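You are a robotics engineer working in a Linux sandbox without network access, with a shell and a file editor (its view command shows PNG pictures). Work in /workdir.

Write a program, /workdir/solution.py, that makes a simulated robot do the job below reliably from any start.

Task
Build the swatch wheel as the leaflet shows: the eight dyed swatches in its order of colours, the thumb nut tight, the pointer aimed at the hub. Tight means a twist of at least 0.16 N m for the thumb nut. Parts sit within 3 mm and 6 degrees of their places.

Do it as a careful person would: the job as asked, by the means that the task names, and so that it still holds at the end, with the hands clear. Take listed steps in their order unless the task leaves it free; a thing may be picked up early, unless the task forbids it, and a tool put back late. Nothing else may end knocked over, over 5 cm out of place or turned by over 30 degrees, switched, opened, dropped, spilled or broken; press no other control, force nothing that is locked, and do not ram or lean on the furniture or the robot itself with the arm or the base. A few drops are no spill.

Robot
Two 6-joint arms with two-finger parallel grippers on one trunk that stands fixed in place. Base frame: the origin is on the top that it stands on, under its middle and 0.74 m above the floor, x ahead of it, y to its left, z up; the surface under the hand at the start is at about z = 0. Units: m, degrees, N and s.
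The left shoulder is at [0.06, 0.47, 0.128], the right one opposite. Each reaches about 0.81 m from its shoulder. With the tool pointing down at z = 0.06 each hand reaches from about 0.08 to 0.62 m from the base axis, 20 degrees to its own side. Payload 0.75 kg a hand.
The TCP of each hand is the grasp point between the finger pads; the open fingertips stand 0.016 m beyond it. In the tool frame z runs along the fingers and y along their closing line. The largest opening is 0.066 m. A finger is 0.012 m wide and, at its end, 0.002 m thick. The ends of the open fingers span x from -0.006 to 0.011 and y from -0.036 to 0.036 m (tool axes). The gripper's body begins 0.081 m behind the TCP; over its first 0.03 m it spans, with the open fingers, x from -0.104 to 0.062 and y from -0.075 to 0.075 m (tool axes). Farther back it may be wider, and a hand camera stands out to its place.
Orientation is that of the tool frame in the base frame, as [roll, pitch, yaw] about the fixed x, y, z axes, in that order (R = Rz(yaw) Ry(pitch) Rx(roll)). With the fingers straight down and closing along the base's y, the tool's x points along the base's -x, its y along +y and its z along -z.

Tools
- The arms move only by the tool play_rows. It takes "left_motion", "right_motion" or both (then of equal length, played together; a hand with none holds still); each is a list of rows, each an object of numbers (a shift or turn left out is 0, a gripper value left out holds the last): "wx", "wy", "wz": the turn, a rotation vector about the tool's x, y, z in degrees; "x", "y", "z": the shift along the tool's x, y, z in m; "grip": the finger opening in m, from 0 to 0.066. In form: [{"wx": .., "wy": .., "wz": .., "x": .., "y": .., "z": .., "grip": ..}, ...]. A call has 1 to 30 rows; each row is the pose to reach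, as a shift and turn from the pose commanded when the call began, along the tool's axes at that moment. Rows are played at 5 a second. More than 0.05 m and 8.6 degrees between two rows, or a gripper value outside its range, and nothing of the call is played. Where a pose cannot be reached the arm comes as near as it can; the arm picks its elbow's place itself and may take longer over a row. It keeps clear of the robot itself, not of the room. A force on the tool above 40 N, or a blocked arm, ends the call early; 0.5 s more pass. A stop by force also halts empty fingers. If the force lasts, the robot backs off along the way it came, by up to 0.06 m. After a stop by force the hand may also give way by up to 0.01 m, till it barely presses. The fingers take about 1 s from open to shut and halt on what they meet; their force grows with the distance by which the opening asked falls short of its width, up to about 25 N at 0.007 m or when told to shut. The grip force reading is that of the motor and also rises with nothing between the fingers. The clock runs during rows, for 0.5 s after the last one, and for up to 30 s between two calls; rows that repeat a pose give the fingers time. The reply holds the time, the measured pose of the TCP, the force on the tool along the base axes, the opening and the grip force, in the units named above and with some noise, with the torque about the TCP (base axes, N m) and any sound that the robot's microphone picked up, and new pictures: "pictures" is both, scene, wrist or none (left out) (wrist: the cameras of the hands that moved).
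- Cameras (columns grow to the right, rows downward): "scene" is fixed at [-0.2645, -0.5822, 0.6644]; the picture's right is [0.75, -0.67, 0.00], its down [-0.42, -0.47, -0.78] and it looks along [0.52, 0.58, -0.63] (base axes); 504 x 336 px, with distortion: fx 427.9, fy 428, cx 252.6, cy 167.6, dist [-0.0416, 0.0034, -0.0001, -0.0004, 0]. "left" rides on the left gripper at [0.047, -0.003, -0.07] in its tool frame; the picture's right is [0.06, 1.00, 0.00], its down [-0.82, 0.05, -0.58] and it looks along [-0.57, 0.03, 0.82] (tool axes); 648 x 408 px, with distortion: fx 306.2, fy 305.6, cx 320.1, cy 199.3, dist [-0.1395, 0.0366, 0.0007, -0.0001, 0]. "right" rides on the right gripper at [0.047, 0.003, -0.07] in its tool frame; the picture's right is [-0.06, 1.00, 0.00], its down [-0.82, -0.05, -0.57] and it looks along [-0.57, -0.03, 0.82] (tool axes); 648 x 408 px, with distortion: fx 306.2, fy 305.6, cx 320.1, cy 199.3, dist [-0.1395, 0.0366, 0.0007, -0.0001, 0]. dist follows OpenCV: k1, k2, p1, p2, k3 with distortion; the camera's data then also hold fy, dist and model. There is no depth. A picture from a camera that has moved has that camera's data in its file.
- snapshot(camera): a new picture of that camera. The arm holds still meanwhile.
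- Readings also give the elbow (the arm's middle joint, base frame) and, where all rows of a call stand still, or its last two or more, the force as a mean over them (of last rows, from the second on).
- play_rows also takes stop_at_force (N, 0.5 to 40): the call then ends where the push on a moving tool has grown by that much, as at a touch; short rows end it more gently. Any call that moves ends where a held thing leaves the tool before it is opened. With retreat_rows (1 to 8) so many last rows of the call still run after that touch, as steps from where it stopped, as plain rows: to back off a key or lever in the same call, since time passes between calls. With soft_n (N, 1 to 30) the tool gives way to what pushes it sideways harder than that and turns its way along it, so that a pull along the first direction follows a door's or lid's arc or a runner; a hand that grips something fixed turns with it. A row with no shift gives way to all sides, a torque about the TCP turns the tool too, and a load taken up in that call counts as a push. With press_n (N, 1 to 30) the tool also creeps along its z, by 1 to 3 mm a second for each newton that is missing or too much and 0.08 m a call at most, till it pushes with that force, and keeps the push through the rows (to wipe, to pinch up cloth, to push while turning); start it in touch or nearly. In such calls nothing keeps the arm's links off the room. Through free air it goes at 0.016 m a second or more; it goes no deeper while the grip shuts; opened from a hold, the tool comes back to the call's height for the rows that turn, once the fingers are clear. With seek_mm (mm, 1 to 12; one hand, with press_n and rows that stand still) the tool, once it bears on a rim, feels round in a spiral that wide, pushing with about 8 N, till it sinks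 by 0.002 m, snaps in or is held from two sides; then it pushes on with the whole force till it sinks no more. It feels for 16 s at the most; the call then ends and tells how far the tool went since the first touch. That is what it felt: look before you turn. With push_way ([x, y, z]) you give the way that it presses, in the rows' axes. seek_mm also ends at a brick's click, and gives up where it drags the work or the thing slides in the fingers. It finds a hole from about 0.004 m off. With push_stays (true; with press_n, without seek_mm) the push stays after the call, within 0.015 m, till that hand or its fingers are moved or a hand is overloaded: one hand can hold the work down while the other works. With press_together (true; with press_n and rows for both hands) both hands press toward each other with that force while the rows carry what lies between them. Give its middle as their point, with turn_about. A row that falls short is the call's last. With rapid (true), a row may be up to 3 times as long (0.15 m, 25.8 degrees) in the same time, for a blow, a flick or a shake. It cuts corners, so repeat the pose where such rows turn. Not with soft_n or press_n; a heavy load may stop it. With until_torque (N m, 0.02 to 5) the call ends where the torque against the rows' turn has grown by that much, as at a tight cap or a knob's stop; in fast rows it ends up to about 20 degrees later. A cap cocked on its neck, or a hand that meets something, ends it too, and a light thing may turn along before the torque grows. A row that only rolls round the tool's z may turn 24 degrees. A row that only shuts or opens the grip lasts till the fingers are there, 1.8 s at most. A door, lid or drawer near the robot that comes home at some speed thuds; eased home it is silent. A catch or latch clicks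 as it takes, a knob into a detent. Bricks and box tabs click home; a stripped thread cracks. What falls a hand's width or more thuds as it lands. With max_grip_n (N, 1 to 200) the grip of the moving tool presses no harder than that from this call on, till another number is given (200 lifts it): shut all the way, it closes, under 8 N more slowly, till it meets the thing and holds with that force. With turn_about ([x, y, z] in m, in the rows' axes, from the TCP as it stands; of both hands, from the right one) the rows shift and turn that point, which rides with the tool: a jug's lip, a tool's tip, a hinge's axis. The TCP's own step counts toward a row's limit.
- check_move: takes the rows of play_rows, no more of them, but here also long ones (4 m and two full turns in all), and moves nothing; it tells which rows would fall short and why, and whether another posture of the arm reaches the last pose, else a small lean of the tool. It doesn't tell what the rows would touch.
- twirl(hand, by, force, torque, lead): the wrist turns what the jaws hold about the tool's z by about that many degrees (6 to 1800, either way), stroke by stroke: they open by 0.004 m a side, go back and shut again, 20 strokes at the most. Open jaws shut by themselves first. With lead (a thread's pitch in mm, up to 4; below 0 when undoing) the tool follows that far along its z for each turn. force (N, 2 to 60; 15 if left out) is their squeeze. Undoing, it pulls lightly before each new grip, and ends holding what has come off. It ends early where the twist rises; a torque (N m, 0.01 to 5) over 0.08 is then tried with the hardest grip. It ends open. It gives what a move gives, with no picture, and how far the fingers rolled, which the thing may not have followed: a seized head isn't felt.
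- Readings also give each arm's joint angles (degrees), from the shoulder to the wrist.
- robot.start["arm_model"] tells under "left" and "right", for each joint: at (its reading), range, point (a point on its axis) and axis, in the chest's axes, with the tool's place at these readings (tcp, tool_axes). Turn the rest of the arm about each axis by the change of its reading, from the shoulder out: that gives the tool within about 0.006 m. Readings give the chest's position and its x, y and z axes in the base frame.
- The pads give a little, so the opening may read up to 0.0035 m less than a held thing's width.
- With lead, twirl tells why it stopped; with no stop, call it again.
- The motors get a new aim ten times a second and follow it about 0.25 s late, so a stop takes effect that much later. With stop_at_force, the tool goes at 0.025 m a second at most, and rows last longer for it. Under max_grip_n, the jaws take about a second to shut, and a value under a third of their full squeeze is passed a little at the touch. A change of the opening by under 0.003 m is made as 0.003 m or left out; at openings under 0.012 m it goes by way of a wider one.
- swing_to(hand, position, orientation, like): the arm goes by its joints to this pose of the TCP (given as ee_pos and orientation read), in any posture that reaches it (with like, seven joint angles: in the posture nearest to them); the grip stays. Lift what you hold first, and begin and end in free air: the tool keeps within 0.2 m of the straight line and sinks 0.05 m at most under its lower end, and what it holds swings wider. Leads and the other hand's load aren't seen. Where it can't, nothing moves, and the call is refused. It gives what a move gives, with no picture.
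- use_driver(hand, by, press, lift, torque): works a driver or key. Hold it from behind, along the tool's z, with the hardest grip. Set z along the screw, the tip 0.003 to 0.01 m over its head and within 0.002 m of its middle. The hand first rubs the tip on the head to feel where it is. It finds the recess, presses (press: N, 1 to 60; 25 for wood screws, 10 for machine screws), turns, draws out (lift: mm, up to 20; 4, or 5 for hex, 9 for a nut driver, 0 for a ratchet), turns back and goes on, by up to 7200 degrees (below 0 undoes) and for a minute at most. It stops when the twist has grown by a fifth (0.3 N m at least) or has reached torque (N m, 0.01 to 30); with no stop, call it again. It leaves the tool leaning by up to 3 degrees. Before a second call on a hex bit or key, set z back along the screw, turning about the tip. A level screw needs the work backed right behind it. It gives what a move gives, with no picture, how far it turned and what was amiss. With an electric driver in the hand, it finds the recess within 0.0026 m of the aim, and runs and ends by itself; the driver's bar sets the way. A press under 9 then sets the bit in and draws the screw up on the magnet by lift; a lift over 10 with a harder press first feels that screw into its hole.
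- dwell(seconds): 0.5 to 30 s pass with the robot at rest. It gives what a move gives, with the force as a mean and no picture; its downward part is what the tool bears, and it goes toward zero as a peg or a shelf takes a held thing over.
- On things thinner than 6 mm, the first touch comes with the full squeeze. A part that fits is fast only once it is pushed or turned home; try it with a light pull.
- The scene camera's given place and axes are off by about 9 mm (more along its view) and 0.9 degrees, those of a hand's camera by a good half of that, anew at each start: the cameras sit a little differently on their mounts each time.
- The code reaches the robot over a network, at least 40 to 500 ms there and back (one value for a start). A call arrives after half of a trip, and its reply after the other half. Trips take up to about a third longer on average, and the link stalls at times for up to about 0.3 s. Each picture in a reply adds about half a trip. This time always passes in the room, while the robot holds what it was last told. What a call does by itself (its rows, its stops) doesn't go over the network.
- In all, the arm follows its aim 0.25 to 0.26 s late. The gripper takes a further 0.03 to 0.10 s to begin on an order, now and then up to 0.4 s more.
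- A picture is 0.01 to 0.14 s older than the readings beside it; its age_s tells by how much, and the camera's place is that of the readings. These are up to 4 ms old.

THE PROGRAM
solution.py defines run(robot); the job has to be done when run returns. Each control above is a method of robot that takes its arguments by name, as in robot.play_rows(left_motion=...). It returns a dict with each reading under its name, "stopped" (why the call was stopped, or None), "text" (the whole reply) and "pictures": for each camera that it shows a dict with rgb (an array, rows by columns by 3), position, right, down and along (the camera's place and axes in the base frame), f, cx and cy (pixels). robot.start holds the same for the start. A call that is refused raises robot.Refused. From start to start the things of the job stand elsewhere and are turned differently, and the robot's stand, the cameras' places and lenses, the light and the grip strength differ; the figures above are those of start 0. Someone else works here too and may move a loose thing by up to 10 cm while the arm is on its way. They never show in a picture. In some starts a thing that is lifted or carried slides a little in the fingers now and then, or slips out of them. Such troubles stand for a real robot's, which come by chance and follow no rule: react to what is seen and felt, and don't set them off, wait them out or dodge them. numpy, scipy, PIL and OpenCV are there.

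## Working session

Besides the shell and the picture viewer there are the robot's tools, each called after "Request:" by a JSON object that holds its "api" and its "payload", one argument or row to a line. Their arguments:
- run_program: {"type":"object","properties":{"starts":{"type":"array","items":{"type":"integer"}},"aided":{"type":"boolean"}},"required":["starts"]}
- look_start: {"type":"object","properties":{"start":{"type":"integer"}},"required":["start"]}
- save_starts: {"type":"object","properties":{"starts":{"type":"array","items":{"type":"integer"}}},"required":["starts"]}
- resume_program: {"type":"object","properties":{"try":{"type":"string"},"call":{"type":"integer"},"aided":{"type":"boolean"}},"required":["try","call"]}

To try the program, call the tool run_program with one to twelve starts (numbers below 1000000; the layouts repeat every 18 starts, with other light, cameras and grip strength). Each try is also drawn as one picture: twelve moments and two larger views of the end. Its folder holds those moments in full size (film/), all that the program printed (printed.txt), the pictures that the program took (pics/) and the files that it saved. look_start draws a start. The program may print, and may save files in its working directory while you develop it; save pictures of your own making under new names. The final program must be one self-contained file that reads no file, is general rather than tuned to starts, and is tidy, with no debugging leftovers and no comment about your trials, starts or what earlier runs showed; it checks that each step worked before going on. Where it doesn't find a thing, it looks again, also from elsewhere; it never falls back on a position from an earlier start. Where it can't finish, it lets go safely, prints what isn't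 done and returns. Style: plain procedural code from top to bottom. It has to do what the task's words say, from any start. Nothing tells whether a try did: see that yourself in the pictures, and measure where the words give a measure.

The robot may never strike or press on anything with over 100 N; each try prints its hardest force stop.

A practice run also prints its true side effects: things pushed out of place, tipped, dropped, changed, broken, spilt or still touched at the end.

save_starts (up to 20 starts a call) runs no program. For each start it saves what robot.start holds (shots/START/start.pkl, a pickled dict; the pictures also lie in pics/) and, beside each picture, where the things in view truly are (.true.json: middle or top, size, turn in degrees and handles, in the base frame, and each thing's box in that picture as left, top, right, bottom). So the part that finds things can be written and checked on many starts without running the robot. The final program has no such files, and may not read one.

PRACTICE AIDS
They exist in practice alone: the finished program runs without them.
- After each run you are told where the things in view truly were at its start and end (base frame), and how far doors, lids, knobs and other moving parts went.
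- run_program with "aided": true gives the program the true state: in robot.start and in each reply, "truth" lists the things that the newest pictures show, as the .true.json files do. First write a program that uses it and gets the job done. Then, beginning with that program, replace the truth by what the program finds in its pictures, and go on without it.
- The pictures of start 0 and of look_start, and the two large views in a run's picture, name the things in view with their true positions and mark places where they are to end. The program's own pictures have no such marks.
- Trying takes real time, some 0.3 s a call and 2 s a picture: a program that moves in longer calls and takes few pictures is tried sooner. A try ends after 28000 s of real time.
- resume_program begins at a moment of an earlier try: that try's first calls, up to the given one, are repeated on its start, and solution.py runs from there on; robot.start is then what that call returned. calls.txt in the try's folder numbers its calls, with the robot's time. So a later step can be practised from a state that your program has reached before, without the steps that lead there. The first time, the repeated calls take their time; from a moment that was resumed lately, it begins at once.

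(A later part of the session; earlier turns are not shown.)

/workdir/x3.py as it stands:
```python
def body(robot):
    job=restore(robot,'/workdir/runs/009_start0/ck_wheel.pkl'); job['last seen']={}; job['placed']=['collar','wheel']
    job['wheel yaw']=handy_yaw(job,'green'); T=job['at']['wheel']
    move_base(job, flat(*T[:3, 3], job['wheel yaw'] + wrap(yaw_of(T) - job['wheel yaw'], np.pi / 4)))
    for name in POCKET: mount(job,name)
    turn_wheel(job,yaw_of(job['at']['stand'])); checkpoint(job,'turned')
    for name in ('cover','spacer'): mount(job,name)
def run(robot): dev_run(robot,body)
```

```bash
cd /workdir && cat build.sh && wc -l src/*.py dev.py x3.py && cat src/a_geo.py src/b_shapes.py
```

```text
#!/bin/bash
cd /workdir
if [ -z "$1" ]; then cat src/*.py | grep -v '#dev$' > solution.py; else cat src/*.py dev.py "$1" > solution.py; fi
python3 -m py_compile solution.py
   74 src/a_geo.py
  127 src/b_shapes.py
  149 src/c_edge.py
  207 src/d_arm.py
  148 src/e_room.py
   91 src/f_cal.py
  196 src/g_find.py
   82 src/h_survey.py
  138 src/i_plan.py
  239 src/j_hand.py
   45 src/k_job.py
   41 dev.py
    8 x3.py
 1545 total
import cv2
import numpy as np
from scipy.optimize import least_squares
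from scipy.spatial import ConvexHull
from scipy.spatial.transform import Rotation

# ---------------------------------------------------------------- poses (4 x 4, metres, radians)

DEG = np.pi / 180
UP = np.array([0.0, 0.0, 1.0])


def pose(place=(0, 0, 0), axes=None):
    T = np.eye(4)
    T[:3, 3] = place
    if axes is not None:
        T[:3, :3] = axes
    return T


def turn(vector):
    return cv2.Rodrigues(np.asarray(vector, float))[0]


def turn_of(axes):
    return Rotation.from_matrix(axes[:3, :3]).as_rotvec()


def flat(x, y, z, yaw=0.0):
    return pose((x, y, z), turn((0, 0, yaw)))


def inv(T):
    return pose(-T[:3, :3].T @ T[:3, 3], T[:3, :3].T)


def carry(T, points):
    return np.asarray(points) @ T[:3, :3].T + T[:3, 3]


def nudge(T, step):
    """Shifts a pose by step[:3] and turns it about its own origin by step[3:], in outer axes."""
    return pose(T[:3, 3] + step[:3], turn(step[3:]) @ T[:3, :3])


def offset(T, origin):
    """The step that nudges origin to T."""
    return np.r_[T[:3, 3] - origin[:3, 3], turn_of(T[:3, :3] @ origin[:3, :3].T)]


def yaw_of(T):
    return np.arctan2(T[1, 0], T[0, 0])


def tilt_of(T):
    return np.arccos(np.clip(T[2, 2], -1, 1))


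def wrap(angle, period=2 * np.pi):
    return (angle + period / 2) % period - period / 2


def norm(v):
    return np.linalg.norm(v, axis=-1)


def unit(v):
    return v / (norm(v)[..., None] + 1e-12)


def heading(angle):
    return np.stack([np.cos(angle), np.sin(angle), np.zeros_like(angle)], -1)


# ---------------------------------------------------------------- the kit

TABLE, BOARD = 0.0, 0.009
POCKET_RADIUS, SOCKET_RADIUS, AXLE_TOP = 0.063, 0.118, 0.097
# Pockets counter-clockwise from the pointer, as the leaflet shows from above, in the order of its steps 4 and 5.
POCKET = {'green': 5, 'yellow': 6, 'orange': 7, 'red': 0, 'pink': 1, 'purple': 2, 'blue': 3, 'teal': 4}
# Height of each part's underside over that of the stand, once it is in its place.
SEAT = {'collar': 0.016, 'wheel': 0.036, 'swatch': 0.043, 'cover': 0.061, 'spacer': 0.079, 'nut': 0.089,
        'pointer': 0.004}
PARTS = ['stand', 'collar', 'wheel', *POCKET, 'cover', 'spacer', 'nut', 'pointer']


def kind_of(name):
    return 'swatch' if name in POCKET else name


def circle(radius, corners=48, phase=0.0):
    return heading(phase + np.arange(corners) * 2 * np.pi / corners)[:, :2] * radius


def box(x0, x1, half):
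    return np.array([(x0, -half), (x1, -half), (x1, half), (x0, half)])


def wedge(inner, outer, margin):
    """An eighth of a disc with a flat inner end, its sides set in by the margin."""
    corner = inner * np.tan(np.pi / 8) - margin / np.cos(np.pi / 8)
    end = np.pi / 8 - np.arcsin(margin / outer)
    return np.r_[[(inner, -corner)], heading(np.linspace(-end, end, 9))[:, :2] * outer, [(inner, corner)]]


def edge(a, b, left, right, faces, smooth=False, step=0.003):
    """Rows of (point, tangent, normals and numbers of the faces left and right, seen only as a contour)."""
    a, b = np.asarray(a, float), np.asarray(b, float)
    count = max(1, round(float(norm(b - a)) / step))
    points = a + (b - a) * ((np.arange(count) + 0.5) / count)[:, None]
    return np.c_[points, np.tile(np.r_[unit(b - a), left, right, faces, smooth], (count, 1))]


def prism(outline, z0, z1, top, side, step=0.003):
    """The edges of an upright prism; a face numbered -1 is not sought."""
    ahead = np.roll(outline, -1, 0)
    out = np.cross(np.c_[unit(ahead - outline), np.zeros(len(outline))], UP)
    smooth = (out * np.roll(out, 1, 0)).sum(1) > 0.95
    sides = np.where(side < 0, side, side + 10 * np.cumsum(~smooth))
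    rows = []
    for i, (a, b) in enumerate(zip(outline, ahead)):
        rows.append(edge((*a, z1), (*b, z1), UP, out[i], (top, sides[i]), step=step))
        if side >= 0:
            rows.append(edge((*a, z0), (*a, z1), out[i - 1], out[i], (sides[i - 1], sides[i]), smooth[i], step))
            rows.append(edge((*b, z0), (*a, z0), -UP, out[i], (9, sides[i]), step=step))
    return np.vstack(rows)


def recess(outline, z, top, step=0.003):
    return prism(outline[::-1], z, z, top, -1, step)


def hull(points):
    return np.unique(ConvexHull(points).equations.round(7), axis=0)


def shape_of(edges, blocks):
    """A shape: its edges, and upright blocks (outline, bottom, top) that fill it."""
    corners = [np.array([(*p, z) for p in outline for z in (z0, z1)]) for outline, z0, z1 in blocks]
    every, edges = np.vstack(corners), np.vstack(edges)
    rough = edges[np.unique((edges[:, :3] / 0.004).round(), axis=0, return_index=True)[1], :3]
    return {'edges': edges, 'rough': np.r_[rough, every], 'solids': [hull(c) for c in corners], 'corners': every,
            'radius': norm(every[:, :2]).max(), 'height': every[:, 2].max()}


def ring(radius, height, bore):
    return shape_of([prism(circle(radius), 0, height, 0, 1), recess(circle(bore, 24), height, 0)],
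                    [(circle(radius, 24), 0, height)])


def kit():
    socket = box(0.1022, 0.1339, 0.0159)
    axle = prism(circle(0.005, 32), 0.026, 0.081, -1, 4)
    pockets = [wedge(0.0349, 0.0909, 0.001) @ turn((0, 0, k * np.pi / 4))[:2, :2] for k in range(8)]
    swatch = wedge(0.0359, 0.0897, 0.0023) - (POCKET_RADIUS, 0)
    post = box(-0.007, 0.007, 0.007)
    blade = np.array([(7, -7), (7, 7), (-12, 7), (-35, 0.4), (-35, -0.4), (-12, -7)]) * 0.001
    return {
        'stand': shape_of(
            [prism(circle(0.070, 96), 0, 0.0118, 7, 1), prism(circle(0.066, 96), 0, 0.0159, 0, -1),
             prism(socket, 0, 0.0256, 2, 3), recess(box(0.1095, 0.1265, 0.0085), 0.0256, 2), axle[axle[:, 14] > 0],
             edge((0.072, -0.0159, 0.0117), (0.102, -0.0159, 0.0117), UP, (0, -1, 0), (6, 3)),
             edge((0.102, 0.0159, 0.0117), (0.072, 0.0159, 0.0117), UP, (0, 1, 0), (6, 3))],
            [(circle(0.070), 0, 0.0118), (circle(0.066, 24), 0, 0.0159), (socket, 0, 0.0256),
             (box(0, 0.1339, 0.0159), 0, 0.0117), (circle(0.005, 8), 0, AXLE_TOP)]),
        'collar': ring(0.020, 0.0197, 0.0053),
        'wheel': shape_of(
            [prism(circle(0.0978, 96), 0, 0.0131, 0, 1), prism(circle(0.0158), 0.0068, 0.025, 2, 3),
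             recess(circle(0.0055, 24), 0.025, 2), recess(circle(0.0337, 8, np.pi / 8), 0.0118, 0, 0.005),
             *[recess(pocket, 0.0118, 0, 0.005) for pocket in pockets]],
            [(circle(0.098), 0, 0.0118), (circle(0.0158, 16), 0, 0.025)]),
        'swatch': shape_of([prism(swatch, 0.0016, 0.0172, 0, 1)], [(swatch, 0, 0.0172)]),
        'cover': shape_of(
            [prism(circle(0.0429, 72), 0, 0.0047, 0, 1), prism(circle(0.0177), 0.0047, 0.0173, 2, 3),
             recess(circle(0.0054, 24), 0.0173, 2)],
            [(circle(0.0429, 24), 0, 0.0047), (circle(0.0177, 24), 0, 0.0173)]),
        'spacer': ring(0.011, 0.0092, 0.0054),
        'nut': ring(0.0157, 0.0164, 0.0044),
        'pointer': shape_of(
            [prism(post, 0, 0.065, -1, 1, 0.002), prism(blade, 0.065, 0.0665, 0, -1, 0.002),
             *[edge((*b, 0.065), (*a, 0.065), -UP, UP * 0, (2, -1), step=0.002) for a, b in zip(blade[1:], np.roll(blade, -1, 0)[1:])]],
            [(post, 0, 0.065), (blade, 0.065, 0.0665)]),
    }


def finger(side):
    """The finger on one side of the tool, with its inner face at y = 0."""
    tip = np.array([(-1.05, 0, 15.65), (8.93, 0, 15.65), (8.93, 1.62, 15.65), (-1.05, 1.62, 15.65)])
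    root = np.array([(-12.05, 3.02, -15), (15.04, 3.02, -15), (15.04, 15.11, -15), (-12.05, 15.11, -15)])
    bulge = np.array([(x, y, z) for x in (-15, 30) for y in (4, 40) for z in (-42, -70)])
    tip, root, bulge = (part[::side] * (0.001, 0.001 * side, 0.001) for part in (tip, root, bulge))
    out = [unit(np.cross(tip[(i + 1) % 4] - tip[i], tip[i] - root[i])) for i in range(4)]
    edges = [edge(tip[i], tip[(i + 1) % 4], UP, out[i], (0, 0), True, 0.001) for i in range(4)]
    edges += [edge(root[i], tip[i], out[i - 1], out[i], (0, 0), True, 0.002) for i in range(4)]
    return {'edges': np.vstack(edges), 'solids': [hull(np.r_[tip, tip + 2.7 * (root - tip)]), hull(bulge)]}


SHAPE = kit()
FINGER = {side: finger(side) for side in (1, -1)}
```

```bash
cd /workdir && cat src/c_edge.py src/d_arm.py
```

```text
# ---------------------------------------------------------------- fitting shapes to pictures

MIX, MIX2, POW = 0, 0, 0


def project(view, points):
    """Pixels of points that are given in the camera's axes."""
    k1, k2, p1, p2, k3 = view['dist']
    z = np.maximum(points[..., 2], 1e-3)
    x, y = points[..., 0] / z, points[..., 1] / z
    r2 = np.minimum(x * x + y * y, 3.0)
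    k = 1 + r2 * (k1 + r2 * (k2 + r2 * k3))
    return np.stack([(x * k + 2 * p1 * x * y + p2 * (r2 + 2 * x * x)) * view['f'] + view['cx'],
                     (y * k + 2 * p2 * x * y + p1 * (r2 + 2 * y * y)) * view['fy'] + view['cy']], -1)


def rays(view, pixels):
    """Directions in the base frame in which pixels look."""
    lens = np.array([[view['f'], 0, view['cx']], [0, view['fy'], view['cy']], [0, 0, 1]])
    xy = cv2.undistortPoints(np.asarray(pixels, float).reshape(-1, 1, 2), lens, view['dist'])[:, 0]
    return np.c_[xy, np.ones(len(xy))] @ view['camera'][:3, :3].T


def on_level(view, pixels, z):
    way, eye = rays(view, pixels), view['camera'][:3, 3]
    return eye + way * ((z - eye[2]) / np.minimum(way[:, 2], -1e-3))[:, None]


def inside(view, pixels, margin=3):
    rows, columns = view['rgb'].shape[:2]
    return ((pixels > margin) & (pixels < (columns - 1 - margin, rows - 1 - margin))).all(-1)


def sample(image, pixels):
    grid = np.asarray(pixels, np.float32)
    out = cv2.remap(image, grid.reshape(len(grid), -1, 2), None, cv2.INTER_LINEAR,
                    borderMode=cv2.BORDER_REPLICATE)
    return out.reshape(grid.shape[:-1] + image.shape[2:])


def hidden(points, eye, planes, grow):
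    """Which points have a convex solid, grown by that much, between them and the eye."""
    depth = points @ planes[:, :3].T + planes[:, 3] - grow
    rate = (eye - points) @ planes[:, :3].T
    t = -depth / np.where(np.abs(rate) < 1e-12, 1e-12, rate)
    enter = np.where(rate < 0, t, 0).max(1)
    leave = np.where(rate >= 0, t, 1).min(1)
    return np.maximum(enter, 0) < np.minimum(leave, 1)


def in_sight(view, points, others):
    """Which points (base frame) lie in the picture and behind neither a finger nor one of the others."""
    local = carry(inv(view['camera']), points)
    seen = (local[:, 2] > 0.02) & inside(view, project(view, local), view.get('margin', 3))
    for shape, T, grow in view['blinds'] + [(shape, T, 0.001) for shape, T in others]:
        back = inv(T)
        eye, near = carry(back, view['camera'][:3, 3]), carry(back, points)
        for planes in shape['solids']:
            seen[seen] = ~hidden(near[seen], eye, planes, grow)
    return seen


def visible_edges(view, shape, T, others):
    """Rows of (point, tangent, way into the face that is seen, number of that face, row in the shape)."""
    rows = shape['edges']
    eye = carry(inv(T), view['camera'][:3, 3])
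    point, tangent, left, right = rows[:, 0:3], rows[:, 3:6], rows[:, 6:9], rows[:, 9:12]
    sight = unit(eye - point)
    on_left, on_right = (sight * left).sum(1), (sight * right).sum(1)
    smooth = rows[:, 14] > 0
    take_left = np.where(smooth, on_left > 0, on_left > 0.12)
    use = np.where(smooth, on_left * on_right < 0, take_left | (on_right > 0.12))
    use &= np.abs((sight * tangent).sum(1)) < 0.95
    for planes in shape['solids']:
        use[use] = ~hidden(point[use], eye, planes, -0.0003)
    use[use] = in_sight(view, carry(T, point[use]), others)
    inward = np.where(take_left[:, None], np.cross(left, tangent), np.cross(tangent, right))
    face = np.where(take_left, rows[:, 12], rows[:, 13])
    return np.c_[point, tangent, inward, face, np.arange(len(rows))][use & (face >= 0)]


def edge_pixels(view, edges, T):
    """Where the edges fall in the picture, and their normals there, pointing away from the face."""
    M = inv(view['camera']) @ T
    at = project(view, carry(M, edges[:, :3]))
    along = unit(project(view, carry(M, edges[:, :3] + 1e-4 * edges[:, 3:6])) - at)
    normal = along[:, ::-1] * (1, -1)
    into = project(view, carry(M, edges[:, :3] + 1e-4 * edges[:, 6:9])) - at
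    return at, normal * np.where((normal * into).sum(1) > 0, -1, 1)[:, None]


def match_edges(view, edges, T, reach):
    """Seeks each edge within reach pixels, where the colour of its face ends. Gives pixel, normal, contrast."""
    at, normal = edge_pixels(view, edges, T)
    steps = np.arange(-reach - 3, reach + 3.01, 0.5)
    line = at[:, None] + steps[:, None] * normal[:, None]
    side = (normal[:, ::-1] * (1, -1))[:, None]
    colour = (sample(view['soft'], line + side) + sample(view['soft'], line) + sample(view['soft'], line - side)) / 3
    within = sample(view['soft'], at - normal * min(2 + reach / 3, 5))
    own = np.zeros_like(within)
    for face in np.unique(edges[:, 9]):
        own[edges[:, 9] == face] = np.median(within[edges[:, 9] == face], 0)
    own += (within - own) * (MIX if reach <= 3 else MIX2)
    change = colour[:, 4:] - colour[:, :-4]
    strength = norm(change)
    leaving = norm(colour[:, 8:] - own[:, None]) - norm(colour[:, :-8] - own[:, None]) > 0
    middle, before, after = strength[:, 2:-2], strength[:, 1:-3], strength[:, 3:-1]
    steps = steps[4:-4]
    score = np.sqrt(middle) * (leaving & (middle >= before) & (middle >= after)) * np.exp(-(steps / reach) ** 2)
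    best, row = score.argmax(1), np.arange(len(at))
    a, b, c = before[row, best], middle[row, best], after[row, best]
    shift = steps[best] + 0.5 * np.clip(0.5 * (a - c) / np.minimum(a - 2 * b + c, -1e-6), -0.5, 0.5)
    return at + shift[:, None] * normal, normal, np.where(score[row, best] > 0, b, 0)


def edge_errors(view, points, T, pixels, normal):
    """Distances in pixels from the points to their edges, and how these change with a nudge of T."""
    back = inv(view['camera'])
    world = carry(T, points)
    local = carry(back, world)
    at = project(view, local)
    slope = np.stack([((project(view, local + 1e-5 * axis) - at) * normal).sum(1) / 1e-5
                      for axis in back[:3, :3].T], 1)
    return ((at - pixels) * normal).sum(1), np.c_[slope, np.cross(world - T[:3, 3], slope)]


def fit(views, shape, guess, doubt, others=(), reaches=(10, 7, 5, 3, 2)):
    """Moves a shape from a guess, known to within doubt (a sigma for each part of a nudge), onto its edges.

    Gives its pose, the share of its edges in sight that were found, their count, and what they tell of the pose.
    """
    T, prior = guess, np.diag(np.asarray(doubt, float) ** -2)
    for reach in reaches:
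        sights = [(view, visible_edges(view, shape, T, others)) for view in views]
        matches = [(view, edges[:, :3], *match_edges(view, edges, T, reach)) for view, edges in sights if len(edges) > 11]
        if not matches:
            return {'pose': T, 'share': 0.0, 'count': 0, 'weight': np.zeros((6, 6))}
        contrast = np.concatenate([match[4] for match in matches])
        # Shadow blurs the edges on which a thing stands.
        trust = np.clip((contrast - 4) / 20, 0, 1) * np.concatenate([np.where(m[1][:, 2] < 1e-4, 0.4, 1) for m in matches])
        for _ in range(3):
            errors = [edge_errors(view, points, T, pixels, normal) for view, points, pixels, normal, _ in matches]
            error, slope = map(np.concatenate, zip(*errors))
            weighed = slope.T * trust / (1 + (4 * error / reach) ** 2) * (2 / reach) ** POW
            T = nudge(T, -np.linalg.solve(weighed @ slope + prior, weighed @ error + prior @ offset(T, guess)))
    found = (np.abs(error) < 1.2) * np.clip((contrast - 4) / 8, 0, 1)
    return {'pose': T, 'share': found.mean(), 'count': len(found), 'weight': weighed @ slope}


# ---------------------------------------------------------------- the arms

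HANDS = ('left', 'right')
OPEN = 0.066
UPPER_ARM, FOREARM, HAND = np.array([0.06, 0.0, 0.3]), 0.3, 0.2
JOINT_LOW = np.array([-100, -95, 24, -100, 15, -170]) * DEG
JOINT_HIGH = np.array([100, 66, 165, 100, 122, 170]) * DEG
# How far a joint stays behind its aim through friction, and how far it sags under the arm's weight.
FRICTION = np.array([0.2, 0.48, 0.48, 0.15, 0.16, 0.25]) * DEG
SAG_SHOULDER, SAG_ELBOW = 2.15 * DEG, 0.56 * DEG


def read_pose(reply, hand):
    axes = Rotation.from_euler('xyz', reply[hand + '_orientation'], degrees=True).as_matrix()
    return pose(reply[hand + '_ee_pos'], axes)


def linkage(arm, q):
    """The tool's pose at these joint angles, and a point and the axis of each joint."""
    waist = turn((0, 0, q[0]))
    elbow = arm['shoulder'] + waist @ turn((0, q[1], 0)) @ UPPER_ARM
    fore = waist @ turn((0, q[1] + q[2], 0))
    wrist = elbow + FOREARM * fore[:, 2]
    rolled = fore @ turn((0, 0, q[3]))
    axes = rolled @ turn((0, q[4], 0)) @ turn((0, 0, q[5]))
    return (pose(wrist + HAND * axes[:, 2], axes),
            np.array([arm['shoulder'], arm['shoulder'], elbow, wrist, wrist, wrist]),
            np.array([UP, waist[:, 1], waist[:, 1], fore[:, 2], rolled[:, 1], axes[:, 2]]))


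def jacobian(arm, q, point):
    _, points, axes = linkage(arm, q)
    return np.c_[np.cross(axes, point - points), axes].T


def joints_of(arm, T):
    """Joint angles, elbow up, for a pose as the motors read it; beyond the arm's reach the elbow is straight."""
    wrist = T[:3, 3] - HAND * T[:3, 2] - arm['shoulder']
    upper, span = norm(UPPER_ARM), norm(wrist)
    waist = np.arctan2(wrist[1], wrist[0])
    rise = np.arctan2(norm(wrist[:2]), wrist[2]) - np.arccos(
        np.clip((upper ** 2 + span ** 2 - FOREARM ** 2) / (2 * upper * span), -1, 1))
    fore = rise + np.arccos(np.clip((span ** 2 - upper ** 2 - FOREARM ** 2) / (2 * upper * FOREARM), -1, 1))
    M = (turn((0, 0, waist)) @ turn((0, fore, 0))).T @ T[:3, :3]
    shoulder = rise - np.arctan2(UPPER_ARM[0], UPPER_ARM[2])
    return np.array([waist, shoulder, fore - shoulder, np.arctan2(M[1, 2], M[0, 2]),
                     np.arccos(np.clip(M[2, 2], -1, 1)), np.arctan2(M[2, 1], -M[2, 0])])


def footing(arm):
    """Carries poses of the arm as drawn to where its foot truly stands."""
    return nudge(pose(arm['shoulder']), arm['error'][6:12]) @ pose(-arm['shoulder'])


def true_pose(arm, q):
    return footing(arm) @ linkage(arm, q + arm['error'][:6])[0]


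def joints_for(arm, T):
    """What the joints read when the tool is truly at T."""
    return joints_of(arm, inv(footing(arm)) @ T) - arm['error'][:6]


def slack(q):
    """How far the joints are from their nearest end; below 0 where they cannot be."""
    return min((q - JOINT_LOW).min(), (JOINT_HIGH - q).min())


def tool(arm):
    return true_pose(arm, arm['q'])


def sag(arm, q):
    reach = norm((linkage(arm, q)[1][3] - arm['shoulder'])[:2])
    return np.array([0, SAG_SHOULDER * reach, SAG_ELBOW, 0, 0, 0])


def take_in(job, reply):
    job['reply'] = reply
    for hand in HANDS:
        arm = job[hand]
        arm['q'], arm['gap'] = joints_of(arm, read_pose(reply, hand)), reply[hand + '_finger_gap']
        if arm['holds']:
            job['at'][arm['holds'][0]] = tool(arm) @ arm['holds'][1]
    return reply


def play(job, arm, aims, grip=None, **options):
    """Plays joint aims as rows; tells whether all were played."""
    for first in range(0, len(aims), 30):
        rows, back = [], inv(linkage(arm, arm['aim'])[0])
        for aim in aims[first:first + 30]:
            step = back @ linkage(arm, aim)[0]
            rows.append(dict(zip(('x', 'y', 'z', 'wx', 'wy', 'wz'), map(float, np.r_[step[:3, 3], turn_of(step) / DEG]))))
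            if grip is not None:
                rows[-1]['grip'] = float(np.clip(grip, 0, OPEN))
        reply = take_in(job, job['robot'].play_rows(**{arm['hand'] + '_motion': rows}, **options))
        if reply['stopped'] or 'out of reach' in reply['text']:
            arm['aim'], arm['aim known'] = arm['q'] - sag(arm, arm['q']), False
            return False
        arm['aim'] = aim
    return True


def follow(job, arm, path, speed=0.04, grip=None, **options):
    """Leads the joints through a path of angles, at most speed metres a row, aiming ahead of sag and friction."""
    aims, aim, q = [], arm['aim'], arm['q']
    for goal in path:
        way = np.sign(goal - q) * (np.abs(goal - q) > 0.02 * DEG)
        end = goal - sag(arm, goal) + way * FRICTION
        start = q - sag(arm, q) + way * FRICTION
        for count in range(1, 200):
            rows = [start + (end - start) * (i + 1) / count for i in range(count)]
            poses = [linkage(arm, row)[0] for row in [aim] + rows]
            steps = np.array([offset(a, b) for a, b in zip(poses[1:], poses)])
            if (norm(steps[:, :3]).max() < 0.048 and norm(steps[:, 3:]).max() < 8.4 * DEG
                    and norm(true_pose(arm, goal)[:3, 3] - true_pose(arm, q)[:3, 3]) <= speed * count):
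                break
        aims, aim, q = aims + rows, end, goal
    return play(job, arm, aims + [aim], grip, **options)


def slide(job, arm, goal, speed=0.02, grip=None, **options):
    """Takes the tool along a straight line."""
    start = tool(arm)
    step = offset(goal, start)
    count = int(np.ceil(max(norm(step[:3]) / speed, norm(step[3:]) / (7 * DEG)) + 1e-6))
    path = [joints_for(arm, nudge(start, step * (i + 1) / count)) for i in range(count)]
    return follow(job, arm, path, 0.045, grip, **options)


def trim(job, arm, goal, point=(0, 0, 0), across=0.0005, height=0.001, tilt=1.0 * DEG):
    """Brings a point of the tool to where it is with the tool at goal.

    The joints stick and jump, so as few as will do are moved, and one that stays stuck is led further ahead.
    """
    want, ahead = goal @ pose(point), np.zeros(6)
    scale = np.array([across, across, height, tilt, tilt, 0.7 * DEG])
    for attempt in range(9):
        now = tool(arm) @ pose(point)
        error = offset(want, now) / scale
        if np.abs(error).max() < 1 + 0.1 * attempt:
            break
        J = jacobian(arm, arm['q'], now[:3, 3]) / scale[:, None]
        for free in ([3, 4, 5], [1, 3, 4, 5], [0, 1, 3, 4, 5], [0, 1, 2, 3, 4, 5]):
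            step = np.zeros(6)
            step[free] = np.linalg.lstsq(J[:, free], error, rcond=None)[0]
            if np.abs(J @ step - error).max() < 0.8:
                break
        step[np.abs(J * step).max(0) < 0.5] = 0
        before, way = arm['q'], np.sign(step)
        follow(job, arm, [before + step + way * ahead])
        ahead = ((arm['q'] - before) * way < 0.35 * np.abs(step)) * (ahead + 0.3 * FRICTION + 0.05 * DEG)
    note('    trim', attempt, mm(offset(tool(arm) @ pose(point), want)))  #dev


def set_grip(job, arm, opening, **options):
    play(job, arm, [arm['aim']] * 2, opening, **options)


def swing(job, arm, q):
    """Takes the arm to joint angles by the robot's own way, after which its aim is known exactly."""
    aim = q - sag(arm, q)
    T = linkage(arm, aim)[0]
    mirror = np.array([-1, 1, 1, -1, 1, -1]) if arm['hand'] == 'left' else 1
    take_in(job, job['robot'].swing_to(
        hand=arm['hand'], position=T[:3, 3].tolist(), like=np.insert(aim * mirror / DEG, 2, 0).tolist(),
        orientation=Rotation.from_matrix(T[:3, :3]).as_euler('xyz', degrees=True).tolist()))
    arm['aim'], arm['aim known'] = aim, True


def camera_pose(picture):
    axes = np.c_[picture['right'], picture['down'], picture['along']]
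    return pose(picture['position'], Rotation.from_matrix(axes).as_matrix())


def aim_view(arm, view):
    """Sets a view's camera and the fingers that block it from what is known of the arm."""
    view['tool'] = true_pose(arm, view['q'])
    view['camera'] = view['tool'] @ nudge(arm['mount'], arm['error'][12:])
    view['blinds'] = [(FINGER[side], view['tool'] @ pose((0, side * view['gap'] / 2, 0)), 0.0012) for side in FINGER]
    return view


def look(job, arm):
    return view_of(arm, job['robot'].snapshot(camera=arm['hand'])['pictures'][arm['hand']])


def view_of(arm, picture):
    arm['q'] = joints_of(arm, camera_pose(picture) @ inv(arm['mount']))
    view = dict(picture, hand=arm['hand'], q=arm['q'], gap=arm['gap'], seen={})
    view['dist'] = np.asarray(view['dist'], float)
    view['soft'] = cv2.GaussianBlur(view['rgb'].astype(np.float32), (0, 0), 0.7)
    return aim_view(arm, view)


def begin(robot):
    start = robot.start
    job = {'robot': robot, 'at': {}, 'placed': [], 'last seen': {}, 'level': set(), 'board': flat(0.31, 0.04, 0)}
    for hand in HANDS:
        job[hand] = {'hand': hand, 'error': np.zeros(18), 'holds': None, 'aim known': False,
                     'shoulder': np.add(start['chest position'], start['arm_model'][hand]['point'][1]),
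                     'mount': inv(read_pose(start, hand)) @ camera_pose(start['pictures'][hand])}
    take_in(job, start)
    return job
```

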